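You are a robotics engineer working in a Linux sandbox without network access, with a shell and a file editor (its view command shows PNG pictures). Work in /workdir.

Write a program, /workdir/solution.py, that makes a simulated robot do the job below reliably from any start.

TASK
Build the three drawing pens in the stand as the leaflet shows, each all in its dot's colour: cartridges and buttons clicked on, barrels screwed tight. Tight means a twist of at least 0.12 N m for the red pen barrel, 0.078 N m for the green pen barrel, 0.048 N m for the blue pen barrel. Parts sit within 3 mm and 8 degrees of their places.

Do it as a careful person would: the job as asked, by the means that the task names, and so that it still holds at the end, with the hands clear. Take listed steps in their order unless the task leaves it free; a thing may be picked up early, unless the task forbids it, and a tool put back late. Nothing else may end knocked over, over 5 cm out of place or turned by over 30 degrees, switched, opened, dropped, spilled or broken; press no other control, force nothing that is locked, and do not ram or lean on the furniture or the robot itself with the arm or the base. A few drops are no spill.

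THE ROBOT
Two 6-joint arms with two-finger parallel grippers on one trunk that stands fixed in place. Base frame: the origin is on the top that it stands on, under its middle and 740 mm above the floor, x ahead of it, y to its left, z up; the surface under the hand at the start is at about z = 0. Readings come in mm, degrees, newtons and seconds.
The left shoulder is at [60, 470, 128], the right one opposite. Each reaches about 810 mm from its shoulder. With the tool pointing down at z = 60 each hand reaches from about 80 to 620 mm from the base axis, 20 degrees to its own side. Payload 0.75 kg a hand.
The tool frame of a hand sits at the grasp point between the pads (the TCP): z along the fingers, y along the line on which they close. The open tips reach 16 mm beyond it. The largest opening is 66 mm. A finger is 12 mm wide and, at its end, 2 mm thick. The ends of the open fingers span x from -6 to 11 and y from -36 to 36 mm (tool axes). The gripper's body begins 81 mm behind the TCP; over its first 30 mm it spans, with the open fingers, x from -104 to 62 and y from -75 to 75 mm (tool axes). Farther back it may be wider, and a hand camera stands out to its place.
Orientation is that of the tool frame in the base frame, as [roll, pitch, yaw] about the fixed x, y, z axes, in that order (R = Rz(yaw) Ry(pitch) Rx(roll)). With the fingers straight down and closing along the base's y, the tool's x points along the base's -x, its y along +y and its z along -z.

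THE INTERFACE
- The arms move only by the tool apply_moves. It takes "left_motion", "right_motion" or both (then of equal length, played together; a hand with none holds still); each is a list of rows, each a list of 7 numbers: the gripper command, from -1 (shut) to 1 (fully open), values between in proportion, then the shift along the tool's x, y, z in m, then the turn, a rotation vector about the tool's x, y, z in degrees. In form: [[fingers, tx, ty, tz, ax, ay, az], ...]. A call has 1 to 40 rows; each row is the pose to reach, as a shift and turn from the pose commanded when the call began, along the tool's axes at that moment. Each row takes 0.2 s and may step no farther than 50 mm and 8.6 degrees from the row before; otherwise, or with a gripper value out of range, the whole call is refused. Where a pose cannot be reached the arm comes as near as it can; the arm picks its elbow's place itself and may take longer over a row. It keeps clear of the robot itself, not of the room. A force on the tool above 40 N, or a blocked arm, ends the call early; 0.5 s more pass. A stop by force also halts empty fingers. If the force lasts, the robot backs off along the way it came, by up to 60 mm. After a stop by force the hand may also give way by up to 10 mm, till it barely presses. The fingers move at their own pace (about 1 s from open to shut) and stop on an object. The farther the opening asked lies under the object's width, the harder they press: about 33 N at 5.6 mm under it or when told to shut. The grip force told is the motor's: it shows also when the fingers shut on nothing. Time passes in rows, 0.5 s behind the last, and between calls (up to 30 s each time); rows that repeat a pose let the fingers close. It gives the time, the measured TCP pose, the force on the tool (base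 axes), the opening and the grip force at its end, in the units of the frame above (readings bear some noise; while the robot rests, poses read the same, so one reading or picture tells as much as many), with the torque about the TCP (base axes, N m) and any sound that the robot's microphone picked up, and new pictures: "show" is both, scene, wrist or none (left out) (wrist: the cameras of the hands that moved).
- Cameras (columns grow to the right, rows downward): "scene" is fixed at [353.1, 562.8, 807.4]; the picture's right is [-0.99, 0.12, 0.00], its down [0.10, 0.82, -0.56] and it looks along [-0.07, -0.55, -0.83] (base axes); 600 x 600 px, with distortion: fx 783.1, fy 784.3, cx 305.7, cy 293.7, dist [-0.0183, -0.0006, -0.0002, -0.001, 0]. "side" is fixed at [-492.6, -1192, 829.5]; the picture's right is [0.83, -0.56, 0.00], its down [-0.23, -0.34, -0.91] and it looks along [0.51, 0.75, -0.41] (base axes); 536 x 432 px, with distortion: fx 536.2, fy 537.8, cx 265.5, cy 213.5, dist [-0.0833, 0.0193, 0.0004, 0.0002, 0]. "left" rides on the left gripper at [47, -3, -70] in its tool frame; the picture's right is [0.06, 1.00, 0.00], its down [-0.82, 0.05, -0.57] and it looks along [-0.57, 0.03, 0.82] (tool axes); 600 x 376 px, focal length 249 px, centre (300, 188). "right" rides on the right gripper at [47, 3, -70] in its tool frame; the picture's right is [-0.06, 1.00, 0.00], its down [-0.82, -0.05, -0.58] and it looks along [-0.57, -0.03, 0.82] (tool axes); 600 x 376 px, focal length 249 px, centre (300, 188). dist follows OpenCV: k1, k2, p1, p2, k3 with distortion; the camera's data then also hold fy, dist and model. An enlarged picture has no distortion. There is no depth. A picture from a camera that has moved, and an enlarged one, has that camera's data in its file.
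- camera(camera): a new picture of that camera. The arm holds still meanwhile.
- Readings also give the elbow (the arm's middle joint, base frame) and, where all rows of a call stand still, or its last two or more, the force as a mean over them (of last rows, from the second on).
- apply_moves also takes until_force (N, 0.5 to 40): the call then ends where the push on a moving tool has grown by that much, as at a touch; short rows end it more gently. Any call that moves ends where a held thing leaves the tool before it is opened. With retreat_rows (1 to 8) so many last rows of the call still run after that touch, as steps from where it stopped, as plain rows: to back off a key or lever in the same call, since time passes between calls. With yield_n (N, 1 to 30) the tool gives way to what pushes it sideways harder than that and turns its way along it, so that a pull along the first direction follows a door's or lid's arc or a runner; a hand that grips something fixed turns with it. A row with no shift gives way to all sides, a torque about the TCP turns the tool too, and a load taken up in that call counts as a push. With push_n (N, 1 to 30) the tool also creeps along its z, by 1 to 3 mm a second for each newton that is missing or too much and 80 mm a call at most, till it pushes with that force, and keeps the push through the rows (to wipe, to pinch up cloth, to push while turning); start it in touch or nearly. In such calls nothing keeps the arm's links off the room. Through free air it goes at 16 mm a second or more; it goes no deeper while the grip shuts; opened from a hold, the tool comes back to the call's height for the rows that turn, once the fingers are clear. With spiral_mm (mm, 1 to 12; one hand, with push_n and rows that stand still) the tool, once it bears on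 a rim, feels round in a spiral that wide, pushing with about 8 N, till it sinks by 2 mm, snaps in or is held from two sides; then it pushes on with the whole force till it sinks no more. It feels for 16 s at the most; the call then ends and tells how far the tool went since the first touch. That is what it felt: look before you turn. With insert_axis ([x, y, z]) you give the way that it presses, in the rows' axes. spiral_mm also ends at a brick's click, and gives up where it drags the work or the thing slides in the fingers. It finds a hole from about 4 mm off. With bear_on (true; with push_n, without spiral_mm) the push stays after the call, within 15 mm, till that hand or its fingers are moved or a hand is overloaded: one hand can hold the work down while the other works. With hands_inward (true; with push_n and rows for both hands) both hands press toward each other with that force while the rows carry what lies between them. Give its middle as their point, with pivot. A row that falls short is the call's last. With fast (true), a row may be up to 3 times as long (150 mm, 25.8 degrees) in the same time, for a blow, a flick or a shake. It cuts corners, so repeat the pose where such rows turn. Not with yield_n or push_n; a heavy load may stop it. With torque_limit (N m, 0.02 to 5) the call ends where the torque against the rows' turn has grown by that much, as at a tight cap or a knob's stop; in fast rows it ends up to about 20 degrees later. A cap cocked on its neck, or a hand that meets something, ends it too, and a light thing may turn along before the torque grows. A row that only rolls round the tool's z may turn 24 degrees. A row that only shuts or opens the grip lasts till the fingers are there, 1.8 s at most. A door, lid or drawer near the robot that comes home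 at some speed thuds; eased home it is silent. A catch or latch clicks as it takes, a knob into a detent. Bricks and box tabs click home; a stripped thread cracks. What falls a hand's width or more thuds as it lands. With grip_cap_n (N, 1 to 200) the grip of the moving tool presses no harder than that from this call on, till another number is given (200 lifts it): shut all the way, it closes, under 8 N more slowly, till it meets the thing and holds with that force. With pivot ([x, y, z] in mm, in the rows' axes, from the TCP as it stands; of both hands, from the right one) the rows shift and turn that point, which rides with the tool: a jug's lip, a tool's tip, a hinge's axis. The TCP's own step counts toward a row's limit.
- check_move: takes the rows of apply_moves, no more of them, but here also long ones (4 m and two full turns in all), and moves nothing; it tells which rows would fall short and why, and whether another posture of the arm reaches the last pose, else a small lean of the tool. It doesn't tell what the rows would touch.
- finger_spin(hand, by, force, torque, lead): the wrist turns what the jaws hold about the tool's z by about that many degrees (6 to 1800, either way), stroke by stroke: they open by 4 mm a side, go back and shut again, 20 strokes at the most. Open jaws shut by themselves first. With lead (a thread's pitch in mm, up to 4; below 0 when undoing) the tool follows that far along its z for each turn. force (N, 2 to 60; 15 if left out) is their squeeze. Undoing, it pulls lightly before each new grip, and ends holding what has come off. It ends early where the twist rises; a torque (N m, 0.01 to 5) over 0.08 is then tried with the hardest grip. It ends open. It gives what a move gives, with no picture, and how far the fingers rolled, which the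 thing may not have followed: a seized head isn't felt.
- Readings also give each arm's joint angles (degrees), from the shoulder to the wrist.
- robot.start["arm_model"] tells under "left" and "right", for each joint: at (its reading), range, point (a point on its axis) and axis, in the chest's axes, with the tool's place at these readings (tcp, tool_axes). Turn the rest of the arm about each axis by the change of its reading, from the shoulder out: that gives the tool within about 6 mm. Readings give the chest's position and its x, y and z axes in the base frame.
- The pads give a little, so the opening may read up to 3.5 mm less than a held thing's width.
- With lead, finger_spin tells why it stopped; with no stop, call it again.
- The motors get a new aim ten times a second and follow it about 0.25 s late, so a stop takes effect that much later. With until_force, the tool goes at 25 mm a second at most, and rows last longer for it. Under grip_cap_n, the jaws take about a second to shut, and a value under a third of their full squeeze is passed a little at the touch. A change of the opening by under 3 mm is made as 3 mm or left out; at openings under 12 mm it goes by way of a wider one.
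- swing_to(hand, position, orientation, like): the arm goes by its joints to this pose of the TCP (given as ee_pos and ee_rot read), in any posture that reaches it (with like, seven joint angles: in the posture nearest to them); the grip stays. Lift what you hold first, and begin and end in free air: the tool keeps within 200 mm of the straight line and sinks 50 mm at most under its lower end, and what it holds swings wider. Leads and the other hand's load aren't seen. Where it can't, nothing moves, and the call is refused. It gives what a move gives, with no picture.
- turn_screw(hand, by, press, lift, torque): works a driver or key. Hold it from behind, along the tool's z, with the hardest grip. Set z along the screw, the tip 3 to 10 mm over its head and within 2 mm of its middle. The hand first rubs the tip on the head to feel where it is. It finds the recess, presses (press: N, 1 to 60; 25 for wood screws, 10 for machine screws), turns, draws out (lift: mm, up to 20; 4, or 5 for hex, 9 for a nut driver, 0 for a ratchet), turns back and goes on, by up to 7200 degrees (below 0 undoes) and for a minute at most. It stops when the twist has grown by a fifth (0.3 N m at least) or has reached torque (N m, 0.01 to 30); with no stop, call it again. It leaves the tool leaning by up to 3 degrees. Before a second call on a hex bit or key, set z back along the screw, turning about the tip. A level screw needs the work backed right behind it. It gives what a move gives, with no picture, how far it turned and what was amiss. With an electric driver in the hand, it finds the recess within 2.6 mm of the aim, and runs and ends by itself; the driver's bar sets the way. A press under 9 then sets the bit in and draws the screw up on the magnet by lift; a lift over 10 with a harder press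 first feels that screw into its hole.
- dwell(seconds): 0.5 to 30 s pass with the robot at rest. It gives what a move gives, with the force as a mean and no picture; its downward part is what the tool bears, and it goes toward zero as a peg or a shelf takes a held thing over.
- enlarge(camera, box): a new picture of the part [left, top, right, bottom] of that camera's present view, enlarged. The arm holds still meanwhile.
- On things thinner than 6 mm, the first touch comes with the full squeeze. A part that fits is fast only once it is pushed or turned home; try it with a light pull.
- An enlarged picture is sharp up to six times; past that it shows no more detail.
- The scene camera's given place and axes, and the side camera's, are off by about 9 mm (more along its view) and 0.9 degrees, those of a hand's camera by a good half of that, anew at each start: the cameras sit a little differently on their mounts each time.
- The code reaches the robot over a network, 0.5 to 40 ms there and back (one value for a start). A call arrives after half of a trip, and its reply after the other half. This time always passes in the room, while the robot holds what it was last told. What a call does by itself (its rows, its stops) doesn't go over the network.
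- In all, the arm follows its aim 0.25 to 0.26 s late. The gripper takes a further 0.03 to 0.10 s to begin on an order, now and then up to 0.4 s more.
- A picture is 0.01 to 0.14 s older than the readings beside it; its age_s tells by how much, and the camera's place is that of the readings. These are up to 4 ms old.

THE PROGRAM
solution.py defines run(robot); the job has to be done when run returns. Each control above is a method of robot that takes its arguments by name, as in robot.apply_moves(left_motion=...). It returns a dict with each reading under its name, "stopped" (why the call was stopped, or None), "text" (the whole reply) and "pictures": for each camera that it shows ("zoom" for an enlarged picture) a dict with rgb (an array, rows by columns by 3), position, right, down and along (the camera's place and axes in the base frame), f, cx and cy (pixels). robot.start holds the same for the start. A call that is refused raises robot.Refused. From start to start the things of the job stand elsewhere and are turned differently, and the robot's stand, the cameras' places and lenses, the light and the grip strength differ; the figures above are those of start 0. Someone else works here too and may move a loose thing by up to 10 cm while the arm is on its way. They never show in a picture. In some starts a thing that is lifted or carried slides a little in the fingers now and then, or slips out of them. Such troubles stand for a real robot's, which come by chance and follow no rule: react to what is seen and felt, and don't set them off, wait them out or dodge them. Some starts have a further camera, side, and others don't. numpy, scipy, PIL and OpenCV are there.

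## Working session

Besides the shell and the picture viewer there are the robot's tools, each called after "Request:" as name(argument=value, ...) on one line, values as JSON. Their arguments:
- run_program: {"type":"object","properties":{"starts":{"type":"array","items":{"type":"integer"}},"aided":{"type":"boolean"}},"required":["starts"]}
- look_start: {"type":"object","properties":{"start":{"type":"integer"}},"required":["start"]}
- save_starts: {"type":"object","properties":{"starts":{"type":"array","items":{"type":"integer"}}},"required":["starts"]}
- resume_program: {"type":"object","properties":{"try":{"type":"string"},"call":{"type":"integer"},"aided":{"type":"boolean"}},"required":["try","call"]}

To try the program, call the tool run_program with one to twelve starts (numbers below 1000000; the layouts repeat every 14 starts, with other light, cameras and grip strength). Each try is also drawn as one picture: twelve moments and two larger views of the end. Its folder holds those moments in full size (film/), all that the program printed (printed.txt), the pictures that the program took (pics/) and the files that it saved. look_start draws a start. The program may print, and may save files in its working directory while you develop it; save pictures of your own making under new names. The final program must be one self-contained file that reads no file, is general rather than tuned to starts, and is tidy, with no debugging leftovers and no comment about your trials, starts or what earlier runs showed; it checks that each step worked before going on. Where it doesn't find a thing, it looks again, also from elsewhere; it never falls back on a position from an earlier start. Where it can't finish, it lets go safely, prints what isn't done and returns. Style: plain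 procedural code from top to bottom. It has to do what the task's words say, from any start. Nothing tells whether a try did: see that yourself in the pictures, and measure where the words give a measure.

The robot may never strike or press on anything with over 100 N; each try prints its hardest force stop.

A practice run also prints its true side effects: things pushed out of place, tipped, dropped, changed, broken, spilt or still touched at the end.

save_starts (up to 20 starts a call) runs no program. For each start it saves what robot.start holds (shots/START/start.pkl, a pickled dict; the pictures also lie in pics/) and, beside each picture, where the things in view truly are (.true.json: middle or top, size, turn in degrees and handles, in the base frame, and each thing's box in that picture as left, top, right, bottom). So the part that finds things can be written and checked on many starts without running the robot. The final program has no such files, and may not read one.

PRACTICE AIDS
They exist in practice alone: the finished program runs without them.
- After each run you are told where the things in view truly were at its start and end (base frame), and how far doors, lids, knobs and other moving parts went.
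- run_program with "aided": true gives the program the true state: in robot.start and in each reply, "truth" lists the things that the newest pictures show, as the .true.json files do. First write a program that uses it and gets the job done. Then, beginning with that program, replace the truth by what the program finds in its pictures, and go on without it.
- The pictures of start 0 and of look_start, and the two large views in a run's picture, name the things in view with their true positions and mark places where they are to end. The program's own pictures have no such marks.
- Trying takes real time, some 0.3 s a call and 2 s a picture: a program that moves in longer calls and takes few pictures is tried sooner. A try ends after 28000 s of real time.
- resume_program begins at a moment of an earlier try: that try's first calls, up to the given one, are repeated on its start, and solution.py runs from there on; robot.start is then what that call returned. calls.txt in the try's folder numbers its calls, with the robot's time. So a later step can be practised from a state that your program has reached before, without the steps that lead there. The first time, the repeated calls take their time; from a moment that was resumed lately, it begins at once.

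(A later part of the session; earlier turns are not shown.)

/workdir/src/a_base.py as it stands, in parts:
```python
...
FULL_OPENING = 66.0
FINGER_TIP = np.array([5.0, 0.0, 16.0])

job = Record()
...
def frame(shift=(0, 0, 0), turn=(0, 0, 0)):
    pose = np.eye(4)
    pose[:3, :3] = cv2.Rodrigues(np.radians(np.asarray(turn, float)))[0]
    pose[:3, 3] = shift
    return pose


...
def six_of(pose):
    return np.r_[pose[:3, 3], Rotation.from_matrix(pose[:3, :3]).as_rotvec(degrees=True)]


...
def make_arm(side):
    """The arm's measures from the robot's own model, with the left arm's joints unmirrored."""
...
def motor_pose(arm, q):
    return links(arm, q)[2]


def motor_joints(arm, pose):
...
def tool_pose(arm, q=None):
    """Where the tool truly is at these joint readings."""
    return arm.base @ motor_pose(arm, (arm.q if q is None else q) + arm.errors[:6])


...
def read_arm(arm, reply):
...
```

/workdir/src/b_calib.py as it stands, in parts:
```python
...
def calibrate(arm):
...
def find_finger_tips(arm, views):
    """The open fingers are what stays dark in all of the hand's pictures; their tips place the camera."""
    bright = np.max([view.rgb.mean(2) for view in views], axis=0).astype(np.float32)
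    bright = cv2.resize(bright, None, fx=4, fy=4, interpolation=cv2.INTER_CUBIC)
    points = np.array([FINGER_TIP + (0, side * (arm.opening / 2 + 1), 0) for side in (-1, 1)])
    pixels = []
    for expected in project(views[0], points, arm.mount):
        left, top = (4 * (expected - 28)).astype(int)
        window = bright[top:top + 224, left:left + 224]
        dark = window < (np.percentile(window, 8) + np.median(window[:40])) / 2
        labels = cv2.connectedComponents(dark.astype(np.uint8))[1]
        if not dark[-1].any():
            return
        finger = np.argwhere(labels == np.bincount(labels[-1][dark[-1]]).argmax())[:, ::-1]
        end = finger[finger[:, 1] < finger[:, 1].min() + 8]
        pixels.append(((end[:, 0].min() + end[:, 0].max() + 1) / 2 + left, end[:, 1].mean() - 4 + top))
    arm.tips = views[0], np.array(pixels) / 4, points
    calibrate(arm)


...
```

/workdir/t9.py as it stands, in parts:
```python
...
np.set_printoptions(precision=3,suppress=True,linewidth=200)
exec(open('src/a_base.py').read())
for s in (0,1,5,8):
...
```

Request:
run_program(starts=[0,4,9,11,1,8])

```text
start 0: the program ran to its end; ended at 285 s after 128 calls; force stops 0; side effects: none; picture: runs/006_start0/film.png
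truly, at the start (base frame, mm): red nib unit middle [450.0, 75.0, 20.0], turned 11.0 degrees; green nib unit middle [465.0, 19.0, 20.0], turned 137.0 degrees; blue nib unit middle [239.0, 184.0, 20.0], turned 83.0 degrees; red ink cartridge middle [395.0, 210.0, 40.0], turned -90.0 degrees; red pen barrel middle [395.0, -130.0, 55.0], turned -90.0 degrees; red end button middle [470.0, -221.0, 20.0], turned 113.0 degrees; green ink cartridge middle [395.0, 320.0, 40.0], turned -90.0 degrees; green pen barrel middle [395.0, -185.0, 55.0], turned -90.0 degrees; green end button middle [395.0, -101.0, 20.0], turned 107.0 degrees; blue ink cartridge middle [395.0, 265.0, 40.0], turned -90.0 degrees; blue pen barrel middle [395.0, -240.0, 55.0], turned -90.0 degrees; blue end button middle [432.0, -294.0, 20.0], turned 47.0 degrees; pen stand middle [345.0, 40.0, 30.0], turned -90.0 degrees; pen parts board middle [345.0, 40.0, 19.0], turned -90.0 degrees; drawing pen set leaflet middle [610.0, 40.0, 133.0], turned -90.0 degrees
truly, at the end (base frame, mm): red nib unit middle [450.0, 75.0, 20.0], turned 11.0 degrees; green nib unit middle [465.0, 19.0, 20.0], turned 137.0 degrees; blue nib unit middle [239.0, 184.0, 20.0], turned 83.0 degrees; red ink cartridge middle [395.0, 210.0, 40.0], turned -90.0 degrees; red pen barrel middle [395.0, -130.0, 55.0], turned -90.0 degrees; red end button middle [470.0, -221.0, 20.0], turned 113.0 degrees; green ink cartridge middle [395.0, 320.0, 40.0], turned -90.0 degrees; green pen barrel middle [395.0, -185.0, 55.0], turned -90.0 degrees; green end button middle [395.0, -101.0, 20.0], turned 107.0 degrees; blue ink cartridge middle [395.0, 265.0, 40.0], turned -90.0 degrees; blue pen barrel middle [395.0, -240.0, 55.0],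 turned -90.0 degrees; blue end button middle [432.0, -294.0, 20.0], turned 47.0 degrees
[3 t8] [337.62  47.32   0.     0.     0.    -0.05] ('red', 'green', 'blue')
[24 t82] left 7 [ 0.32 -0.8   0.71 -2.37  1.27  1.4  -3.98  6.18 -3.26 -0.3  -0.1   0.73  1.19  3.57 11.91  0.37 -0.1   0.05]
[24 t82] tips [189.62 123.82 398.   136.03] [ 3.1   2.99 -2.39  2.07]
[32 t95] 40 [-62.   7. 111.  42.  33. 117.] 1 pred err [ 2.3  -1.03  1.24] [-0.22 -0.32 -0.09] xy [1.15 0.94 1.65 0.21 0.95 0.98] z [-1.85  0.55 -0.94  0.35  0.18 -0.39]
[40 t102] 45 [-66.  14. 103.  50.  31. 111.] 1 pred err [ 0.33 -0.61  0.63] [-0.21 -0.2   0.01] xy [0.59 1.31 1.11 0.24 0.09 0.17] z [-1.57 -2.7  -2.12 -0.5   0.01  0.52]
[48 t114] -35 [-54.  25.  81. -22.  44.  43.] 0 pred err [-0.02  0.25  0.29] [0.1  0.   0.01] xy [1.87 1.31 1.83 0.5  1.39 1.23] z [-1.4  -0.21  1.08  2.81  2.53  1.28]
[56 t126] 45 [-63.   6. 115.  54.  29. 105.] 1 pred err [ 0.44 -0.51  0.01] [-0.27 -0.05 -0.04] xy [0.81 0.86 0.68 1.35 1.11 0.76] z [ 0.17  0.03  0.57  0.54  0.71 -1.48]
[64 t138] -35 [-50.  16.  96. -25.  40.  47.] 1 pred err [-0.43  1.61 -1.59] [-0.06  0.04 -0.02] xy [2.1  1.17 0.83 1.13 1.39 0.82] z [ 1.16  1.31  1.28  1.43 -1.62 -0.24]
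[64 t138] [ 0.21 -0.3   0.14 -2.31  1.49  0.91 -2.1   9.09 -1.57 -0.08 -0.1   0.49  1.31  1.51 10.63  0.   -0.21  0.04]
[86 t223] right 7 [ 0.38  0.19 -0.02 -4.28 -0.3   1.02 -9.96 12.65 -1.59 -0.17 -0.13  0.87  0.68  5.   -1.87  0.01  0.17 -0.04]
[86 t223] tips [207.5  143.06 389.5  131.88] [ 3.93  3.61 -5.34  5.52]
[94 t234] 40 [ 55.  37.  63.  31.  48. 136.] 1 pred err [1.05 1.13 1.41] [ 0.06  0.29 -0.05] xy [1.68 1.71 0.74 0.31 0.41 3.04] z [3.54 0.63 3.02 1.8  0.4  4.35]
[102 t243] 45 [ 51.  25.  86.  45.  36. 120.] 1 pred err [-0.17  0.6   0.69] [-0.12  0.08  0.04] xy [1.26 0.81 0.46 0.81 0.68 1.32] z [ 2.06 -0.12 -0.53  1.52 -0.11  0.65]
[110 t254] -35 [ 61.  18.  92. -22.  42.  46.] 1 pred err [-0.54  0.47  0.12] [-0.21  0.11 -0.05] xy [1.39 0.87 0.9  0.94 1.78 0.66] z [ 1.14  0.21 -0.96  1.89  1.12 -0.25]
[118 t265] 45 [ 54.  35.  68.  39.  42. 128.] 1 pred err [0.21 0.38 0.33] [ 0.02 -0.    0.09] xy [3.58 0.12 1.14 1.72 1.3  0.95] z [ 1.79  3.85  3.41 -1.34  1.01  0.95]
[126 t277] -35 [ 64.  28.  77. -19.  47.  41.] 1 pred err [-0.46 -0.36 -0.29] [-0.06  0.04 -0.02] xy [2.66 0.63 0.57 1.48 1.32 0.99] z [ 2.46 -0.27 -0.81 -0.51  2.4  -1.2 ]
[126 t277] [  0.39   0.19  -0.16  -4.22  -0.33   1.08 -10.    11.71  -0.97  -0.34  -0.25   0.91   0.6    3.95  -1.68  -0.09   0.22  -0.02]

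start 4: the program ran to its end; ended at 296 s after 137 calls; force stops 0; side effects: none; picture: runs/006_start4/film.png
truly, at the start (base frame, mm): red nib unit middle [350.0, 223.0, 20.0], turned -5.0 degrees; green nib unit middle [424.0, 237.0, 20.0], turned -105.0 degrees; blue nib unit middle [363.0, 330.0, 20.0], turned 47.0 degrees; red ink cartridge middle [395.0, 210.0, 40.0], turned -90.0 degrees; red pen barrel middle [395.0, -130.0, 55.0], turned -90.0 degrees; red end button middle [236.0, -217.0, 20.0], turned 10.0 degrees; green ink cartridge middle [395.0, 320.0, 40.0], turned -90.0 degrees; green pen barrel middle [395.0, -185.0, 55.0], turned -90.0 degrees; green end button middle [412.0, 71.0, 20.0], turned 78.0 degrees; blue ink cartridge middle [395.0, 265.0, 40.0], turned -90.0 degrees; blue pen barrel middle [395.0, -240.0, 55.0], turned -90.0 degrees; blue end button middle [412.0, -289.0, 20.0], turned 96.0 degrees; pen stand middle [345.0, 40.0, 30.0], turned -90.0 degrees; pen parts board middle [345.0, 40.0, 19.0], turned -90.0 degrees
truly, at the end (base frame, mm): red nib unit middle [350.0, 223.0, 20.0], turned -5.0 degrees; green nib unit middle [424.0, 237.0, 20.0], turned -105.0 degrees; blue nib unit middle [363.0, 330.0, 20.0], turned 47.0 degrees; red ink cartridge middle [395.0, 210.0, 40.0], turned -90.0 degrees; red pen barrel middle [395.0, -130.0, 55.0], turned -90.0 degrees; red end button middle [236.0, -217.0, 20.0], turned 10.0 degrees; green ink cartridge middle [395.0, 320.0, 40.0], turned -90.0 degrees; green pen barrel middle [395.0, -185.0, 55.0], turned -90.0 degrees; green end button middle [412.0, 71.0, 20.0], turned 78.0 degrees; blue ink cartridge middle [395.0, 265.0, 40.0], turned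 -90.0 degrees; blue pen barrel middle [395.0, -240.0, 55.0], turned -90.0 degrees; blue end button middle [412.0, -289.0, 20.0], turned 96.0 degrees
[5 t6] [366.    39.29   0.     0.     0.     2.67] ('red', 'green', 'blue')
[33 t96] left 6 [ 0.66  0.39  0.   -1.71  1.05  1.13 11.65 -8.66 -0.61  0.37 -0.85  1.61  0.16  1.25 -5.97  0.12 -0.04  0.09]
[33 t96] tips [211.12 143.55 385.5  152.53] [ 3.87  1.61 -3.55  1.2 ]
[41 t108] 40 [-61.   6. 112.  40.  32. 118.] 1 pred err [0.31 0.72 0.84] [-0.32 -0.21  0.1 ] xy [1.95 1.67 1.33 0.77 0.28 1.25] z [ 0.45  0.55 -0.61 -1.71 -1.94 -2.04]
[49 t114] 45 [-65.  13. 104.  48.  30. 111.] 1 pred err [ 0.81 -0.37  1.3 ] [-0.12 -0.04  0.13] xy [1.94 1.29 1.09 0.77 0.99 0.76] z [ 0.59  0.93  0.83 -0.87 -1.28 -0.24]
[57 t126] -35 [-54.  25.  81. -24.  44.  43.] 1 pred err [ 0.49  1.04 -0.87] [-0.07 -0.    0.12] xy [3.07 1.17 2.14 2.98 1.16 0.97] z [ 3.12  0.75  2.87  1.86  1.34 -0.43]
[65 t139] 45 [-62.   6. 115.  53.  29. 104.] 1 pred err [0.36 0.47 0.26] [-0.25  0.08  0.04] xy [2.49 2.79 1.26 0.36 1.01 0.63] z [ 0.11  0.36 -1.02 -1.59  0.33 -1.51]
[73 t151] -35 [-50.  16.  96. -27.  40.  47.] 1 pred err [-0.51  1.03 -1.26] [-0.1   0.1  -0.06] xy [1.71 0.7  1.51 0.74 0.76 1.21] z [-0.38 -0.73  0.85  0.4  -0.2  -1.38]
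[73 t151] [  0.85   0.18   0.11  -1.56   0.98   1.8    6.32 -12.17  -0.99   0.18  -0.43   2.18  -0.18  -0.53  -6.46  -0.18  -0.03   0.24]
[95 t231] right 7 [ 1.04 -0.09 -0.16 -4.45 -1.    0.71 40.66 -7.64 -1.2  -0.05  0.42  2.86 -5.53  4.14  6.64  0.2   0.01  0.03]
[95 t231] tips [219.38 137.05 421.75 127.54] [ 2.86  4.62 -7.06  3.1 ]
[103 t245] 40 [ 55.  37.  63.  31.  48. 136.] 1 pred err [-0.11  1.88  1.35] [ 0.11 -0.03  0.08] xy [1.01 0.59 0.75 0.93 0.93 1.17] z [ 2.61  1.91  2.55 -0.39 -1.    0.07]
[111 t254] 45 [ 51.  25.  86.  44.  37. 121.] 1 pred err [0.21 0.82 0.86] [-0.16  0.15 -0.02] xy [0.6  0.85 1.07 1.22 0.48 0.08] z [ 0.55  1.71 -0.61 -1.08  0.01 -0.3 ]
[119 t265] -35 [ 61.  19.  92. -22.  43.  46.] 1 pred err [-1.3  -0.53 -0.93] [-0.13  0.02 -0.19] xy [2.26 0.97 1.08 0.76 1.01 0.8 ] z [-0.19 -1.14 -1.13 -0.92 -0.78 -0.57]
[127 t276] 45 [ 54.  35.  68.  39.  42. 129.] 1 pred err [0.04 0.24 0.9 ] [-0.02 -0.   -0.05] xy [1.03 0.59 0.96 1.18 0.46 1.31] z [1.48 0.74 1.24 0.11 0.79 2.92]
[135 t288] -35 [ 64.  28.  77. -19.  48.  42.] 1 pred err [-0.7  -0.13 -0.19] [-0.1   0.01 -0.03] xy [2.64 2.4  1.51 0.56 1.12 0.83] z [ 2.59  2.32 -0.47  0.37 -0.25 -1.29]
[135 t288] [ 1.04 -0.12 -0.27 -4.35 -1.11  0.7  39.85 -8.79 -0.4  -0.27  0.24  2.87 -5.68  2.29  6.82  0.03  0.05  0.09]

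start 9: the program ran to its end; ended at 296 s after 132 calls; force stops 0; side effects: none; picture: runs/006_start9/film.png
truly, at the start (base frame, mm): red nib unit middle [472.0, 93.0, 20.0], turned -20.0 degrees; green nib unit middle [410.0, 145.0, 20.0], turned -59.0 degrees; blue nib unit middle [256.0, 78.0, 20.0], turned 162.0 degrees; red ink cartridge middle [395.0, 210.0, 40.0], turned -90.0 degrees; red pen barrel middle [395.0, -130.0, 55.0], turned -90.0 degrees; red end button middle [385.0, -296.0, 20.0], turned 77.0 degrees; green ink cartridge middle [395.0, 320.0, 40.0], turned -90.0 degrees; green pen barrel middle [395.0, -185.0, 55.0], turned -90.0 degrees; green end button middle [284.0, -101.0, 20.0], turned 83.0 degrees; blue ink cartridge middle [395.0, 265.0, 40.0], turned -90.0 degrees; blue pen barrel middle [395.0, -240.0, 55.0], turned -90.0 degrees; blue end button middle [257.0, -228.0, 20.0], turned 161.0 degrees
truly, at the end (base frame, mm): red nib unit middle [472.0, 93.0, 20.0], turned -20.0 degrees; green nib unit middle [410.0, 145.0, 20.0], turned -59.0 degrees; blue nib unit middle [256.0, 78.0, 20.0], turned 162.0 degrees; red ink cartridge middle [395.0, 210.0, 40.0], turned -90.0 degrees; red pen barrel middle [395.0, -130.0, 55.0], turned -90.0 degrees; red end button middle [385.0, -296.0, 20.0], turned 77.0 degrees; green ink cartridge middle [395.0, 320.0, 40.0], turned -90.0 degrees; green pen barrel middle [395.0, -185.0, 55.0], turned -90.0 degrees; green end button middle [284.0, -101.0, 20.0], turned 83.0 degrees; blue ink cartridge middle [395.0, 265.0, 40.0], turned -90.0 degrees; blue pen barrel middle [395.0, -240.0, 55.0], turned -90.0 degrees; blue end button middle [257.0, -228.0, 20.0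], turned 161.0 degrees
[3 t3] [349.51  46.97   0.     0.     0.    -0.09] ('red', 'green', 'blue')
[29 t90] left 6 [ 0.24 -1.11  0.2  -1.2   2.43  3.29  8.45  4.93 -3.85 -0.34  0.56  0.54  1.24 -0.84  7.21  0.66  0.27  0.14]
[29 t90] tips [196.62 147.39 391.62 158.27] [ 2.1   1.51 -1.98  0.88]
[39 t114] 40 [-62.   7. 111.  42.  32. 114.] 1 pred err [ 2.8  -1.04  1.43] [-0.03 -0.26 -0.02] xy [0.84 1.   0.94 0.72 1.09 0.77] z [ 0.2   1.17  1.3   0.77  0.79 -0.88]
[47 t120] 45 [-66.  14. 104.  50.  30. 109.] 1 pred err [ 0.69 -0.44  0.33] [-0.27 -0.22  0.03] xy [2.28 2.2  0.45 1.47 1.66 0.37] z [1.33 0.81 1.09 3.31 1.39 0.37]
[55 t132] -35 [-54.  25.  82. -23.  43.  41.] 1 pred err [-0.99  0.82 -2.42] [ 0.14 -0.31 -0.01] xy [2.07 0.56 1.36 2.42 1.34 0.91] z [ 2.5  -0.8  -1.5   1.28 -2.04 -1.23]
[63 t145] 45 [-63.   6. 116.  54.  29. 103.] 1 pred err [ 0.67 -0.14  0.45] [-0.07 -0.01  0.09] xy [0.85 1.79 1.85 1.06 1.31 1.44] z [ 0.58 -2.22  3.01  1.53  1.46 -0.09]
[71 t156] -35 [-50.  16.  97. -26.  38.  45.] 1 pred err [-0.57  0.54 -0.66] [-0.1  -0.04  0.05] xy [3.16 2.69 0.44 0.87 0.56 0.43] z [ 2.27  2.13  0.91  0.49  1.29 -0.07]
[71 t156] [ 0.07 -0.73 -0.28 -1.18  2.62  2.53 12.64  8.54 -1.91 -0.04  0.58  0.16  1.63 -3.08  5.72  0.33  0.04  0.28]
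[89 t227] right 7 [ 0.09 -0.33  0.29 -1.15 -0.75  0.71  2.83  9.78 -1.17  0.04  0.18  0.21 -3.7   4.01 -3.32  0.05  0.05  0.06]
[89 t227] tips [223.5  141.58 407.   131.12] [ 3.85  2.87 -6.37  3.88]
[98 t246] 40 [ 56.  38.  62.  27.  48. 136.] 1 pred err [-0.4   0.43  0.98] [-0.02  0.    0.05] xy [2.71 2.12 0.44 0.85 0.77 0.71] z [-1.    0.48  2.3  -3.6   1.01  3.38]
[106 t254] 45 [ 52.  26.  85.  41.  37. 121.] 1 pred err [0.   0.37 1.  ] [-0.01  0.07  0.  ] xy [0.79 0.82 0.49 0.44 0.09 0.3 ] z [-0.3  -0.3  -0.1  -0.17  0.34  0.43]
[114 t265] -35 [ 63.  19.  91. -25.  43.  46.] 1 pred err [-0.97 -0.71 -0.02] [-0.2  -0.03 -0.05] xy [1.48 1.4  0.75 0.72 1.43 0.82] z [ 0.52  0.54 -0.19 -0.74  1.36  0.9 ]
[122 t276] 45 [ 56.  36.  67.  35.  42. 129.] 1 pred err [0.14 0.64 1.66] [ 0.09 -0.06 -0.11] xy [1.91 2.78 0.99 0.92 1.53 0.74] z [-0.25  0.56  0.72  0.87  2.76  2.83]
[130 t288] -35 [ 65.  29.  75. -23.  48.  42.] 1 pred err [-0.61 -0.4  -0.43] [-0.04  0.   -0.02] xy [2.49 1.64 1.22 0.68 0.78 0.32] z [ 4.28 -0.98  2.64 -0.7  -0.76  0.48]
[130 t288] [ 0.08 -0.42  0.23 -1.11 -0.82  0.69  1.75  8.86 -0.72 -0.12  0.14  0.18 -4.    2.64 -3.33 -0.04  0.09  0.07]

start 11: the program ran to its end; ended at 302 s after 132 calls; force stops 0; side effects: none; picture: runs/006_start11/film.png
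truly, at the start (base frame, mm): red nib unit middle [456.0, 100.0, 20.0], turned 168.0 degrees; green nib unit middle [351.0, -111.0, 20.0], turned 131.0 degrees; blue nib unit middle [458.0, 297.0, 20.0], turned -135.0 degrees; red ink cartridge middle [395.0, 210.0, 40.0], turned -90.0 degrees; red pen barrel middle [395.0, -130.0, 55.0], turned -90.0 degrees; red end button middle [228.0, -287.0, 20.0], turned 13.0 degrees; green ink cartridge middle [395.0, 320.0, 40.0], turned -90.0 degrees; green pen barrel middle [395.0, -185.0, 55.0], turned -90.0 degrees; green end button middle [277.0, -95.0, 20.0], turned -147.0 degrees; blue ink cartridge middle [395.0, 265.0, 40.0], turned -90.0 degrees; blue pen barrel middle [395.0, -240.0, 55.0], turned -90.0 degrees; blue end button middle [426.0, -276.0, 20.0], turned -73.0 degrees; pen stand middle [345.0, 40.0, 30.0], turned -90.0 degrees; pen parts board middle [345.0, 40.0, 19.0], turned -90.0 degrees; drawing pen set leaflet middle [610.0, 40.0, 133.0], turned -90.0 degrees
truly, at the end (base frame, mm): red nib unit middle [456.0, 100.0, 20.0], turned 168.0 degrees; green nib unit middle [351.0, -111.0, 20.0], turned 131.0 degrees; blue nib unit middle [458.0, 297.0, 20.0], turned -135.0 degrees; red ink cartridge middle [395.0, 210.0, 40.0], turned -90.0 degrees; red pen barrel middle [395.0, -130.0, 55.0], turned -90.0 degrees; red end button middle [228.0, -287.0, 20.0], turned 13.0 degrees; green ink cartridge middle [395.0, 320.0, 40.0], turned -90.0 degrees; green pen barrel middle [395.0, -185.0, 55.0], turned -90.0 degrees; green end button middle [277.0, -95.0, 20.0], turned -147.0 degrees; blue ink cartridge middle [395.0, 265.0, 40.0], turned -90.0 degrees; blue pen barrel middle [395.0, -240.0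, 55.0], turned -90.0 degrees; blue end button middle [426.0, -276.0, 20.0], turned -73.0 degrees
[3 t7] [325.21  24.03   0.     0.     0.     1.09] ('red', 'green', 'blue')
[28 t97] left 7 [  0.22  -0.77  -0.27   1.84   0.27  -0.48 -29.61 -24.31  -1.29   0.1    0.86   0.5   -3.12   0.85   5.36   0.14  -0.21   0.14]
[28 t97] tips [209.88 134.05 406.   144.99] [ 4.18  6.07 -3.28  4.91]
[37 t113] 40 [-60.   7. 112.  39.  34. 118.] 1 pred err [ 0.92 -0.65  1.32] [-0.04  0.06 -0.12] xy [0.16 1.63 1.42 1.03 0.5  0.56] z [ 0.25 -0.88  0.   -1.03 -0.72  0.8 ]
[45 t120] 45 [-64.  14. 104.  47.  32. 112.] 1 pred err [-1.89 -0.19 -0.71] [-0.61  0.13  0.31] xy [1.14 1.76 1.89 0.61 0.65 0.87] z [ 0.08  0.97  1.7  -0.   -0.41 -1.32]
[53 t132] -35 [-53.  25.  82. -26.  45.  44.] 0 pred err [0.1 0.  0.2] [ 0.  0. -0.] xy [2.19 1.88 0.46 0.54 1.05 1.  ] z [3.29 3.21 2.24 0.69 0.64 1.39]
[61 t144] 45 [-61.   6. 115.  52.  31. 106.] 1 pred err [ 0.11 -0.22  0.47] [-0.1  -0.01  0.05] xy [0.82 0.45 0.08 0.04 1.02 1.52] z [-0.59 -0.8  -0.68 -0.79 -0.16  0.42]
[69 t157] -35 [-49.  16.  96. -28.  40.  48.] 1 pred err [-0.45  0.63 -0.31] [-0.14 -0.11  0.16] xy [2.24 1.21 0.65 1.58 1.92 0.82] z [ 0.62  1.02  1.93 -0.22  1.43 -1.21]
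[69 t157] [  0.19  -0.79  -0.32   1.85   0.28  -0.55 -29.1  -23.66  -1.06   0.17   0.87   0.43  -3.02   0.1    5.18   0.03  -0.23   0.13]
[90 t239] right 7 [ -0.23   0.24  -0.23   3.98  -4.     2.59 -28.83 -22.54   2.2    0.25   0.1   -0.53   0.17  -0.49   8.83   0.41   0.43   0.2 ]
[90 t239] tips [200.5  151.76 402.62 138.67] [ 2.12  4.14 -3.72  5.91]
[98 t250] 40 [ 57.  40.  58.  22.  53. 135.] 1 pred err [0.62 0.69 1.15] [-0.05 -0.03  0.16] xy [1.2  0.88 0.89 1.14 1.8  0.95] z [4.61 4.75 3.94 2.51 3.41 0.05]
[106 t259] 45 [ 53.  28.  82.  35.  41. 120.] 1 pred err [1.03 0.53 0.78] [-0.18  0.03  0.06] xy [2.44 1.47 1.84 0.78 0.85 1.14] z [-0.93 -1.5  -0.1   0.1  -0.62  0.85]
[114 t270] -35 [ 63.  21.  88. -30.  47.  44.] 1 pred err [-0.82 -0.68 -1.16] [-0.28  0.23  0.09] xy [1.97 1.78 0.54 0.43 0.45 0.8 ] z [-1.18 -1.36 -1.32 -1.24 -1.24 -0.15]
[122 t281] 45 [ 57.  38.  64.  29.  47. 128.] 1 pred err [ 0.76 -0.26  0.47] [ 0.   -0.01  0.11] xy [2.74 1.53 1.07 1.79 1.66 0.69] z [ 3.06  2.01  1.55  0.19 -1.89 -0.66]
[130 t293] -35 [ 66.  31.  72. -27.  52.  39.] 1 pred err [-0.99 -0.57 -0.48] [-0.13  0.01  0.04] xy [1.39 1.26 0.77 1.17 0.38 0.21] z [ 0.73 -0.34 -0.74  2.04  1.29  0.33]
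[130 t293] [ -0.2    0.12  -0.15   4.06  -4.03   2.72 -27.42 -23.18   1.36   0.16   0.01  -0.44   0.18  -1.53   7.73   0.22   0.51   0.22]

start 1: the program ran to its end; ended at 320 s after 137 calls; force stops 0; side effects: none; picture: runs/006_start1/film.png
truly, at the start (base frame, mm): red nib unit middle [389.0, 254.0, 20.0], turned -163.0 degrees; green nib unit middle [424.0, 36.0, 20.0], turned -122.0 degrees; blue nib unit middle [337.0, 396.0, 8.0], turned -124.0 degrees; red ink cartridge middle [345.0, 210.0, 40.0], turned -90.0 degrees; red pen barrel middle [345.0, -130.0, 55.0], turned -90.0 degrees; red end button middle [387.0, -243.0, 20.0], turned 93.0 degrees; green ink cartridge middle [345.0, 320.0, 40.0], turned -90.0 degrees; green pen barrel middle [345.0, -185.0, 55.0], turned -90.0 degrees; green end button middle [366.0, -34.0, 20.0], turned 45.0 degrees; blue ink cartridge middle [345.0, 265.0, 40.0], turned -90.0 degrees; blue pen barrel middle [345.0, -240.0, 55.0], turned -90.0 degrees; blue end button middle [205.0, -112.0, 20.0], turned 12.0 degrees
truly, at the end (base frame, mm): red nib unit middle [389.0, 254.0, 20.0], turned -163.0 degrees; green nib unit middle [424.0, 36.0, 20.0], turned -122.0 degrees; blue nib unit middle [337.0, 396.0, 8.0], turned -124.0 degrees; red ink cartridge middle [345.0, 210.0, 40.0], turned -90.0 degrees; red pen barrel middle [345.0, -130.0, 55.0], turned -90.0 degrees; red end button middle [387.0, -243.0, 20.0], turned 93.0 degrees; green ink cartridge middle [345.0, 320.0, 40.0], turned -90.0 degrees; green pen barrel middle [345.0, -185.0, 55.0], turned -90.0 degrees; green end button middle [366.0, -34.0, 20.0], turned 45.0 degrees; blue ink cartridge middle [345.0, 265.0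, 40.0], turned -90.0 degrees; blue pen barrel middle [345.0, -240.0, 55.0], turned -90.0 degrees; blue end button middle [205.0, -112.0, 20.0], turned 12.0 degrees
[3 t2] [301.32  38.77   0.     0.     0.     0.38] ('red', 'green', 'blue')
[31 t107] left 7 [ 0.21 -0.21  0.09  0.32 -0.37  2.93 -0.41 -6.09 -0.37  0.06  0.37  0.48  5.97  2.5  -7.95  0.21 -0.6  -0.18]
[31 t107] tips [204.75 140.52 375.62 150.02] [ 3.96  2.13 -2.56  2.01]
[39 t116] 40 [-66.   2. 118.  42.  34. 112.] 1 pred err [ 1.32 -0.23  1.75] [0.39 0.06 0.28] xy [1.91 1.38 2.07 1.27 0.58 0.74] z [ 1.18  0.94 -0.98 -0.99 -0.56  1.37]
[47 t124] 45 [-70.  10. 110.  50.  32. 105.] 1 pred err [0.33 0.02 0.76] [-0.05 -0.02  0.12] xy [0.57 1.83 2.18 2.5  0.6  1.67] z [-0.2   2.64 -1.42  0.49  0.39  0.48]
[55 t136] -35 [-57.  21.  88. -26.  43.  43.] 1 pred err [-0.51  0.65 -0.7 ] [-0.13 -0.18  0.1 ] xy [0.52 0.76 0.2  2.15 0.96 0.84] z [1.26 1.64 1.73 2.01 0.5  0.84]
[63 t149] 45 [-67.   1. 121.  54.  31. 100.] 1 pred err [0.18 0.18 0.5 ] [ 0.01 -0.03 -0.01] xy [0.53 1.   1.12 1.04 1.36 0.51] z [-1.02 -1.44 -0.91  1.44  1.14 -0.06]
[71 t161] -35 [-53.  12. 102. -29.  40.  48.] 1 pred err [-0.36  0.35 -0.13] [-0.13  0.    0.09] xy [2.64 2.24 0.62 2.35 0.34 1.06] z [ 0.45  1.34  0.41  0.93 -0.39  0.09]
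[71 t161] [ 0.1  -0.17 -0.    0.25 -0.39  2.6   2.15 -3.3  -0.5   0.16  0.08  0.22  5.77  0.59 -8.27  0.   -0.51 -0.13]
[94 t248] right 7 [ 0.   -0.32  0.05  0.31  0.28  1.74  9.4  -1.03 -1.15 -0.01  0.32  0.01 -1.15  0.93 -9.78  0.43  0.05 -0.02]
[94 t248] tips [218.5  151.83 389.   142.12] [ 2.85  2.71 -4.89  3.7 ]
[103 t270] 40 [ 61.  33.  70.  28.  44. 133.] 1 pred err [-0.86  0.85  1.22] [ 0.02 -0.1   0.06] xy [1.47 0.07 0.1  0.69 1.78 1.94] z [ 2.62  0.29 -0.12 -1.92  4.72  3.17]
[111 t278] 45 [ 57.  21.  92.  42.  34. 116.] 1 pred err [0.07 0.49 1.03] [-0.06  0.01  0.1 ] xy [0.35 0.82 0.73 0.65 0.39 1.31] z [ 1.97  0.26 -0.42  0.55 -0.33  0.13]
[119 t289] -35 [ 69.  15.  98. -29.  40.  47.] 1 pred err [-0.63 -0.42 -0.63] [-0.23  0.02 -0.04] xy [2.62 1.36 0.57 1.64 1.4  1.33] z [ 1.28 -0.75 -0.05  0.76  0.57 -0.06]
[127 t300] 45 [ 60.  32.  75.  36.  39. 124.] 1 pred err [-0.43 -0.05  0.27] [ 0.04 -0.04  0.04] xy [1.29 0.41 0.34 0.26 0.52 0.24] z [2.08 3.3  2.   1.9  1.9  1.18]
[135 t311] -35 [ 71.  24.  83. -26.  44.  43.] 1 pred err [-0.43 -0.34 -0.29] [-0.07 -0.    0.02] xy [0.56 0.45 0.66 0.68 0.59 0.72] z [ 0.89  0.38  0.07  0.07 -0.03 -0.33]
[135 t311] [ 0.06 -0.5   0.15  0.4   0.24  1.93 10.71 -2.09 -0.86 -0.12  0.21  0.15 -1.28 -0.48 -9.69  0.32  0.08 -0.01]

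start 8: the program ran to its end; ended at 320 s after 135 calls; force stops 0; side effects: none; picture: runs/006_start8/film.png
truly, at the start (base frame, mm): red nib unit middle [277.0, 109.0, 20.0], turned -87.0 degrees; green nib unit middle [461.0, 297.0, 20.0], turned -40.0 degrees; blue nib unit middle [196.0, 372.0, 20.0], turned -17.0 degrees; red ink cartridge middle [395.0, 260.0, 40.0], turned -90.0 degrees; red pen barrel middle [395.0, -80.0, 55.0], turned -90.0 degrees; red end button middle [209.0, -150.0, 20.0], turned 63.0 degrees; green ink cartridge middle [395.0, 370.0, 40.0], turned -90.0 degrees; green pen barrel middle [395.0, -135.0, 55.0], turned -90.0 degrees; green end button middle [493.0, 122.0, 20.0], turned 89.0 degrees; blue ink cartridge middle [395.0, 315.0, 40.0], turned -90.0 degrees; blue pen barrel middle [395.0, -190.0, 55.0], turned -90.0 degrees; blue end button middle [365.0, -264.0, 7.0], turned 179.0 degrees
truly, at the end (base frame, mm): red nib unit middle [277.0, 109.0, 20.0], turned -87.0 degrees; green nib unit middle [461.0, 297.0, 20.0], turned -40.0 degrees; blue nib unit middle [196.0, 372.0, 20.0], turned -17.0 degrees; red ink cartridge middle [395.0, 260.0, 40.0], turned -90.0 degrees; red pen barrel middle [395.0, -80.0, 55.0], turned -90.0 degrees; red end button middle [209.0, -150.0, 20.0], turned 63.0 degrees; green ink cartridge middle [395.0, 370.0, 40.0], turned -90.0 degrees; green pen barrel middle [395.0, -135.0, 55.0], turned -90.0 degrees; green end button middle [493.0, 122.0, 20.0], turned 89.0 degrees; blue ink cartridge middle [395.0, 315.0, 40.0], turned -90.0 degrees; blue pen barrel middle [395.0, -190.0, 55.0], turned -90.0 degrees; blue end button middle [365.0, -264.0, 7.0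], turned 179.0 degrees
[3 t3] [350.1   98.62  -0.     0.     0.    -0.14] ('red', 'green', 'blue')
[29 t100] left 7 [-0.19 -0.52  0.3   1.17  1.55  0.64 11.41  9.06  2.42  0.22  0.24 -0.42  5.48  0.73 14.49  0.74  0.16 -0.09]
[29 t100] tips [172.88 134.13 384.38 146.54] [ 1.07  2.29 -0.38  1.91]
[38 t118] 40 [-57.   0. 120.  42.  31. 113.] 1 pred err [ 2.62 -0.39  1.17] [-0.19 -0.19 -0.02] xy [1.21 0.71 1.06 1.11 0.96 2.  ] z [-2.33 -2.17 -2.59 -2.33 -0.69 -1.9 ]
[46 t124] 45 [-62.   7. 114.  52.  29. 105.] 1 pred err [ 0.92 -0.44  1.17] [-0.17 -0.15  0.01] xy [1.44 1.31 0.36 1.27 1.44 0.84] z [-2.32 -0.82 -0.44 -1.01  0.57  1.11]
[54 t136] -35 [-50.  17.  94. -28.  39.  47.] 0 pred err [-0.3  -0.35  0.69] [-0.1  -0.1   0.03] xy [1.83 1.76 0.6  0.73 0.88 1.3 ] z [-1.26  0.5   0.84 -0.49 -0.3   0.55]
[62 t148] 45 [-59.  -0. 124.  55.  29. 100.] 1 pred err [ 0.63 -0.03  0.63] [-0.22 -0.11  0.  ] xy [1.01 0.88 0.75 0.86 0.64 0.96] z [-1.76 -0.33  0.16 -1.25  0.26 -1.02]
[70 t160] -35 [-45.   9. 107. -31.  36.  51.] 1 pred err [-0.3   2.33 -1.89] [-0.18  0.06  0.07] xy [0.89 1.52 1.23 0.22 0.35 0.69] z [-1.12 -0.75 -0.26 -0.46 -0.46 -0.77]
[70 t160] [-0.13 -0.41  0.08  1.14  1.73  0.68 11.46  8.23  0.68  0.22  0.26 -0.3   5.33 -1.22 11.81  0.25  0.15  0.07]
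[92 t247] right 7 [-0.1  -0.34  0.41  1.04 -1.35  0.36  2.46  9.57 -1.48  0.17  0.04 -0.22 -1.44 -1.71  3.   -0.18  0.29  0.17]
[92 t247] tips [207.25 158.55 398.5  146.35] [ 4.03  1.77 -4.47  3.7 ]
[101 t264] 40 [ 59.  52.  36.  21.  60. 143.] 1 pred err [-0.51  0.64  0.61] [ 0.02 -0.08  0.11] xy [0.22 0.44 0.46 0.78 0.77 0.52] z [4.12 3.69 3.59 2.48 2.28 2.09]
[109 t274] 45 [ 56.  35.  70.  34.  42. 128.] 1 pred err [-0.22  0.67  0.99] [-0.01  0.02 -0.01] xy [0.3  0.27 0.82 0.32 2.3  0.75] z [2.19 2.08 2.39 1.98 0.03 2.4 ]
[117 t286] -35 [ 65.  27.  78. -25.  48.  43.] 1 pred err [-0.85 -0.82 -0.99] [-0.16 -0.16 -0.05] xy [3.38 0.17 0.28 0.91 0.61 0.32] z [ 2.15 -0.3  -1.09  2.27  0.33  0.71]
[125 t299] 45 [ 59.  48.  45.  27.  51. 137.] 1 pred err [0.4  0.58 0.87] [0.23 0.12 0.06] xy [2.4  1.36 0.45 1.48 0.4  1.  ] z [2.44 1.78 2.6  0.77 3.59 2.65]
[133 t312] -35 [ 68.  39.  58. -22.  55.  38.] 1 pred err [-0.52 -0.2  -0.25] [-0.14 -0.13 -0.02] xy [2.02 1.28 2.05 0.98 2.2  1.85] z [ 2.56  1.44  0.44 -0.62 -2.53  3.74]
[133 t312] [-0.13 -0.34  0.33  1.12 -1.36  0.39  0.95  9.   -0.66  0.06  0.02 -0.28 -1.63 -3.24  3.25 -0.29  0.36  0.09]
```

```bash
cd /workdir && cat > lib.py <<'EOF'
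import pickle, numpy as np, types, glob, sys
np.set_printoptions(precision=2,suppress=True,linewidth=200)
for _f in sorted(glob.glob('/workdir/src/*.py')): exec(open(_f).read())
EOF
cat > t10.py <<'EOF'
exec(open('lib.py').read())
res=[]
for d in sorted(glob.glob('runs/006_*')):
    out,stand,log=pickle.load(open(d+'/log.pkl','rb'))
    job.stand=stand
    for side in ('left','right'):
        arm=Record(**out[side+'2']); tips=arm.tips; arm.tips=None
        for k in range(3): calibrate(arm)
        r=np.array([six_of(seen@tool_pose(arm,q)@arm.mount) for q,seen,w in arm.sightings])
        view,pix,pts=tips
        rays=np.c_[(pix-view.centre)/view.f,[1,1]]@arm.mount[:3,:3].T
        o=arm.mount[:3,3]
        P=o+rays*((16-o[2])/rays[:,2:])
        Q=o+rays*((pts[:,1]-o[1])/rays[:,1])[:,None]
        print(d[-8:],side,view.f,'rms',r.std(0),'mount',six_of(arm.mount)[:3],'given',arm.given_mount[:3,3],'tips@z16',P[:,:2].ravel())
        res.append(P[:,:2].ravel())
print(np.mean(res,0),np.std(res,0))
EOF
python3 t10.py; ls runs/006_start9/pics | head -30
```

```text
6_start0 left 249.3 rms [0.32 0.58 0.25 0.16 0.1  0.06] mount [ 40.56  -0.5  -62.85] given [ 46.84  -2.03 -70.82] tips@z16 [  8.57 -35.08   8.49  34.27]
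6_start0 right 249.3 rms [0.45 0.43 0.11 0.1  0.12 0.08] mount [ 47.5    3.65 -73.22] given [ 49.32   2.98 -70.04] tips@z16 [  8.23 -34.49   8.55  35.41]
6_start1 left 249.3 rms [0.26 0.44 0.17 0.13 0.07 0.05] mount [ 52.7    1.75 -76.6 ] given [ 47.48  -3.76 -70.16] tips@z16 [  8.26 -35.03   8.47  34.35]
6_start1 right 249.3 rms [0.4  0.32 0.14 0.1  0.1  0.05] mount [ 52.77   2.08 -76.98] given [ 46.27   2.82 -69.97] tips@z16 [  8.36 -34.31   8.45  35.31]
_start11 left 249.3 rms [0.27 0.49 0.35 0.12 0.08 0.06] mount [ 45.    -5.43 -65.69] given [ 47.46  -2.41 -70.34] tips@z16 [  8.52 -35.01   8.58  34.33]
_start11 right 249.3 rms [0.56 0.42 0.46 0.15 0.12 0.12] mount [ 45.44   2.25 -62.45] given [ 47.95   2.02 -69.97] tips@z16 [  8.43 -34.06   8.67  35.37]
6_start4 left 249.3 rms [0.35 0.43 0.24 0.13 0.09 0.06] mount [ 52.78  -3.03 -74.19] given [ 47.87  -2.5  -70.42] tips@z16 [  8.18 -35.28   8.16  34.33]
6_start4 right 249.3 rms [0.64 0.36 0.21 0.11 0.17 0.08] mount [ 42.73  -4.18 -65.11] given [ 47.56   1.74 -69.82] tips@z16 [  9.11 -34.     8.25  35.53]
6_start8 left 249.3 rms [0.41 0.52 0.3  0.2  0.13 0.07] mount [ 43.07   3.63 -60.63] given [ 47.24  -1.9  -70.51] tips@z16 [  8.52 -35.52   8.16  34.38]
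6_start8 right 249.3 rms [0.49 0.29 0.22 0.08 0.12 0.08] mount [ 50.1    1.57 -64.74] given [ 48.68   2.86 -70.13] tips@z16 [  8.17 -34.41   8.7   34.73]
6_start9 left 249.3 rms [0.31 0.57 0.17 0.18 0.08 0.07] mount [ 48.51  -0.9  -63.26] given [ 48.54  -2.49 -70.4 ] tips@z16 [  8.56 -34.51   8.31  34.35]
6_start9 right 249.3 rms [0.51 0.3  0.17 0.08 0.14 0.07] mount [ 47.61  -2.74 -73.65] given [ 47.08   1.16 -69.95] tips@z16 [  8.32 -34.92   8.43  35.52]
[  8.44 -34.72   8.44  34.82] [0.25 0.47 0.17 0.53]
000_left.json
000_left.png
000_right.json
000_right.png
000_scene.json
000_scene.png
000_side.json
000_side.png
003_zoom.json
003_zoom.png
006_left.json
006_left.png
010_left.json
010_left.png
014_left.json
014_left.png
018_left.json
018_left.png
021_left.json
021_left.png
024_left.json
024_left.png
027_left.json
027_left.png
029_left.json
029_left.png
033_left.json
033_left.png
036_left.json
036_left.png
```

```bash
cd /workdir && python3 - <<'EOF'
import re
p='src/a_base.py'; s=open(p).read()
s=s.replace("FINGER_TIP = np.array([5.0, 0.0, 16.0])","FINGER_TIP = np.array([8.4, 0.0, 16.0])")
open(p,'w').write(s)
p='src/b_calib.py'; s=open(p).read()
s=s.replace("FINGER_TIP + (0, side * (arm.opening / 2 + 1), 0) for side","FINGER_TIP + (0, side * (arm.opening / 2 + 1.8) + 0.4 * arm.sign[0], 0) for side")
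open(p,'w').write(s)
EOF
cat > t11.py <<'EOF'
exec(open('lib.py').read())
np.set_printoptions(precision=2,suppress=True,linewidth=200,formatter={'float':lambda x:'%5.2f'%x})
d='runs/006_start9'
out,stand,log=pickle.load(open(d+'/log.pkl','rb'))
st=pickle.load(open('shots/9/start.pkl','rb'))
job.robot=types.SimpleNamespace(start=st)
arms={s:make_arm(s) for s in('left','right')}
for i,(name,k,r) in enumerate(log):
    if name!='apply_moves': continue
    side='left' if 'left_motion' in k else 'right'; arm=arms[side]; rows=k[side+'_motion']
    q0=arm.q.copy(); a0=arm.aim.copy()
    row=np.array(rows[-1]); arm.aim=motor_joints(arm,motor_pose(arm,arm.aim)@frame(row[1:4]*1000,row[4:]))
    read_arm(arm,r)
    if 28<i<75: print(i,len(rows),'da',np.clip(arm.aim-a0,-9,9),'dq',np.clip(arm.q-q0,-9,9),'lag',arm.aim-arm.q)
EOF
python3 t11.py
```

```text
29 40 da [-9.00  1.86 -1.54  9.00 -6.69  9.00] dq [-9.00  0.78 -0.90  9.00 -6.44  9.00] lag [-0.09  0.16 -0.34 -0.39 -0.16  0.34]
30 40 da [-9.00  0.89 -1.24  9.00 -6.41  9.00] dq [-9.00  0.99 -1.21  9.00 -6.49  9.00] lag [-0.08  0.05 -0.38 -0.95 -0.08  0.70]
31 4 da [-1.29  0.09 -0.12  4.47 -0.64  9.00] dq [-1.16  0.18 -0.13  3.93 -0.32  9.00] lag [-0.20 -0.04 -0.37 -0.40 -0.40  0.23]
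32 1 da [-0.06 -1.30  1.00  0.52 -0.07 -0.40] dq [-0.11  0.03  0.16  0.33  0.06  0.09] lag [-0.15 -1.37  0.47 -0.21 -0.53 -0.27]
33 1 da [ 0.00  0.00  0.00  0.19 -0.13 -0.17] dq [-0.14 -0.01  0.16  0.65 -0.06 -1.01] lag [-0.00 -1.36  0.31 -0.67 -0.60  0.57]
34 1 da [ 0.17  0.00 -1.00 -0.40 -0.07  0.56] dq [-0.09 -0.08  0.09  0.32 -0.13 -0.11] lag [ 0.25 -1.28 -0.78 -1.40 -0.55  1.24]
35 1 da [ 0.06 -0.02 -0.00 -0.51  0.00  0.67] dq [ 0.17 -0.04 -0.16 -1.22 -0.02  1.52] lag [ 0.14 -1.25 -0.62 -0.68 -0.53  0.39]
36 1 da [-0.00  0.03 -0.03  0.44 -0.00 -0.58] dq [ 0.04  0.00 -0.10  0.69 -0.22 -0.65] lag [ 0.10 -1.23 -0.56 -0.93 -0.31  0.46]
37 1 da [-0.04  0.02  1.04 -0.39  0.60 -0.01] dq [ 0.05 -0.23  0.51 -0.49  0.31  0.18] lag [ 0.01 -0.98 -0.04 -0.83 -0.01  0.28]
38 1 da [ 0.00  0.00 -0.00  0.00 -0.00  0.00] dq [ 0.01 -0.03  0.09  0.05 -0.05 -0.06] lag [ 0.00 -0.95 -0.12 -0.88  0.03  0.34]
39 5 da [-4.24  8.33 -8.33  8.21 -2.72 -5.98] dq [-3.93  7.30 -7.66  7.98 -2.30 -5.80] lag [-0.31  0.09 -0.80 -0.65 -0.38  0.15]
40 1 da [-0.12  0.01 -0.00  0.01  0.60 -0.06] dq [-0.05  0.03 -0.11  0.18  0.15 -0.17] lag [-0.38  0.06 -0.69 -0.82  0.07  0.26]
41 1 da [-0.07 -0.02 -0.00 -0.41 -0.60 -0.02] dq [-0.09  0.04 -0.16 -0.85 -0.03  0.50] lag [-0.36  0.00 -0.53 -0.38 -0.50 -0.26]
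42 1 da [ 0.01 -1.43  1.00  0.63 -0.00 -0.40] dq [ 0.00 -0.05  0.63  0.80 -0.61 -0.70] lag [-0.36 -1.38 -0.16 -0.55  0.11  0.04]
43 1 da [ 0.01 -0.01 -1.00 -0.39  0.60  0.40] dq [-0.03 -0.10 -0.35 -0.61  0.62  0.88] lag [-0.32 -1.29 -0.80 -0.33  0.10 -0.45]
44 1 da [-0.02  1.45 -0.01  0.41 -0.60 -0.56] dq [-0.09  0.06 -0.05  0.80 -0.15 -1.16] lag [-0.25  0.11 -0.76 -0.72 -0.36  0.14]
45 1 da [ 0.02  0.03  0.00 -0.40  0.60  0.40] dq [-0.00 -0.04 -0.00 -0.54  0.27  0.60] lag [-0.23  0.18 -0.76 -0.59 -0.03 -0.06]
46 1 da [ 0.00 -0.00  0.00  0.00 -0.00 -0.00] dq [-0.00  0.01 -0.03 -0.15  0.14  0.13] lag [-0.22  0.16 -0.72 -0.44 -0.18 -0.19]
47 26 da [ 9.00  9.00 -9.00 -9.00  9.00 -9.00] dq [ 9.00  9.00 -9.00 -9.00  9.00 -9.00] lag [ 0.02  0.12 -0.72 -0.77  0.10 -0.56]
48 1 da [ 0.04 -1.67 -0.12  0.43 -0.61 -0.46] dq [-0.02 -0.05 -0.51  0.72 -0.01 -1.51] lag [ 0.08 -1.49 -0.33 -1.06 -0.50  0.50]
49 1 da [ 0.02 -0.01  1.00 -0.41  0.00  0.80] dq [ 0.06 -0.01  0.06 -0.71 -0.19  1.31] lag [ 0.05 -1.50  0.62 -0.76 -0.31 -0.01]
50 1 da [-0.03 -0.01 -0.00  0.40  0.60 -0.40] dq [ 0.07  0.02  0.19 -0.00  0.81 -0.04] lag [-0.04 -1.53  0.42 -0.36 -0.52 -0.37]
51 1 da [-0.17 -0.03 -1.00  0.35 -0.60 -0.20] dq [-0.21 -0.02 -0.49  1.15 -0.59 -1.23] lag [-0.00 -1.54 -0.09 -1.16 -0.53  0.66]
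52 1 da [ 0.15 -0.00  1.00 -0.54  0.00  0.77] dq [ 0.03 -0.11  0.45 -0.73 -0.25  1.38] lag [ 0.12 -1.43  0.46 -0.96 -0.27  0.05]
53 1 da [-0.02  1.74 -0.03  0.41  0.61 -0.41] dq [ 0.01  0.13  0.36  0.61  0.54 -1.11] lag [ 0.09  0.18  0.07 -1.17 -0.21  0.75]
54 1 da [ 0.00 -0.00  0.00 -0.00 -0.00  0.00] dq [ 0.01  0.13 -0.14 -0.02  0.15  0.02] lag [ 0.08  0.04  0.21 -1.15 -0.36  0.73]
55 36 da [-8.73 -9.00  9.00  9.00 -9.00  9.00] dq [-8.62 -9.00  9.00  9.00 -9.00  9.00] lag [-0.03 -1.30  0.35 -0.33 -0.66  0.05]
56 1 da [ 0.17 -0.00 -1.00 -0.41 -0.00  0.01] dq [ 0.04 -0.16 -0.23 -0.10 -0.18  0.01] lag [ 0.10 -1.15 -0.41 -0.63 -0.48  0.05]
57 1 da [-0.02  1.29  0.98 -0.18  0.60  0.02] dq [-0.00  0.21  0.67  0.79  0.15 -1.34] lag [ 0.08 -0.07 -0.10 -1.61 -0.03  1.41]
58 1 da [ 0.03 -1.27 -1.01 -0.98  0.03  1.34] dq [-0.01  0.01 -0.43 -1.01  0.01  1.60] lag [ 0.11 -1.35 -0.67 -1.58 -0.01  1.15]
59 1 da [ 0.01  0.00 -0.00  0.00  0.02 -0.40] dq [-0.02 -0.01 -0.05 -0.24  0.10 -0.20] lag [ 0.15 -1.34 -0.62 -1.34 -0.10  0.95]
60 1 da [ 0.04  0.00 -0.00  0.38 -0.64  0.42] dq [-0.00 -0.02 -0.14  0.26 -0.12  0.20] lag [ 0.19 -1.32 -0.48 -1.22 -0.62  1.17]
61 1 da [ 0.03 -0.00  1.00 -0.40  0.04 -0.39] dq [ 0.24 -0.00  0.44 -0.37 -0.61  0.09] lag [-0.02 -1.32  0.08 -1.25  0.03  0.69]
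62 1 da [ 0.00  0.00 -0.00 -0.00  0.00  0.00] dq [ 0.03 -0.02  0.03 -0.00 -0.03  0.02] lag [-0.05 -1.30  0.05 -1.25  0.06  0.67]
63 30 da [ 9.00  9.00 -9.00 -9.00  9.00 -9.00] dq [ 9.00  9.00 -9.00 -9.00  9.00 -9.00] lag [ 0.24  0.10 -0.44 -1.34 -0.10  0.28]
64 1 da [ 0.06 -1.48  1.00 -0.02 -0.62 -0.04] dq [ 0.13 -0.10  0.26 -0.45 -0.32  0.00] lag [ 0.17 -1.27  0.30 -0.91 -0.40  0.24]
65 1 da [ 0.04 -0.00 -1.00  0.40 -0.31 -0.06] dq [-0.00 -0.02 -0.07  0.27 -0.63 -0.24] lag [ 0.21 -1.26 -0.63 -0.78 -0.08  0.42]
66 1 da [ 0.03  0.00  0.00  0.01  0.60  0.39] dq [ 0.01 -0.00 -0.17  0.04  0.46  0.26] lag [ 0.23 -1.26 -0.46 -0.81  0.06  0.55]
67 1 da [ 0.01  0.00  1.00 -0.01 -0.60 -0.39] dq [ 0.14 -0.05  0.33 -0.30 -0.44  0.33] lag [ 0.11 -1.20  0.21 -0.53 -0.09 -0.17]
68 1 da [-0.24 -0.00 -1.00  0.26  0.60 -0.42] dq [-0.10 -0.04 -0.32  0.52  0.43 -1.15] lag [-0.03 -1.17 -0.47 -0.78  0.08  0.56]
69 1 da [-0.03 -0.01  1.00 -0.41 -0.60  0.46] dq [-0.01  0.03  0.39 -0.36 -0.59  0.55] lag [-0.05 -1.20  0.14 -0.82  0.07  0.47]
70 1 da [ 0.00  0.00  0.00  0.00  0.00  0.00] dq [-0.01 -0.03  0.06 -0.01 -0.04  0.01] lag [-0.04 -1.17  0.08 -0.81  0.10  0.46]
71 27 da [ 9.00 -9.00 -2.08  9.00  9.00 -9.00] dq [ 9.00 -9.00 -1.47  9.00  9.00 -9.00] lag [-0.50 -0.61 -0.53  0.63  0.54 -0.91]
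72 20 da [ 9.00  9.00  9.00  9.00 -9.00  9.00] dq [ 9.00  9.00  9.00  9.00 -9.00  9.00] lag [ 0.32  0.06  0.51  1.01 -0.16  0.22]
73 1 da [-0.00  0.00  0.00  0.00  0.00  0.00] dq [-0.01  0.05  0.00  0.09  0.05 -0.03] lag [ 0.33  0.01  0.51  0.92 -0.21  0.25]
74 40 da [ 9.00  9.00 -9.00 -9.00  9.00 -9.00] dq [ 9.00  9.00 -9.00 -9.00  9.00 -9.00] lag [-0.19  0.07 -0.88  0.80  0.28 -0.67]
```

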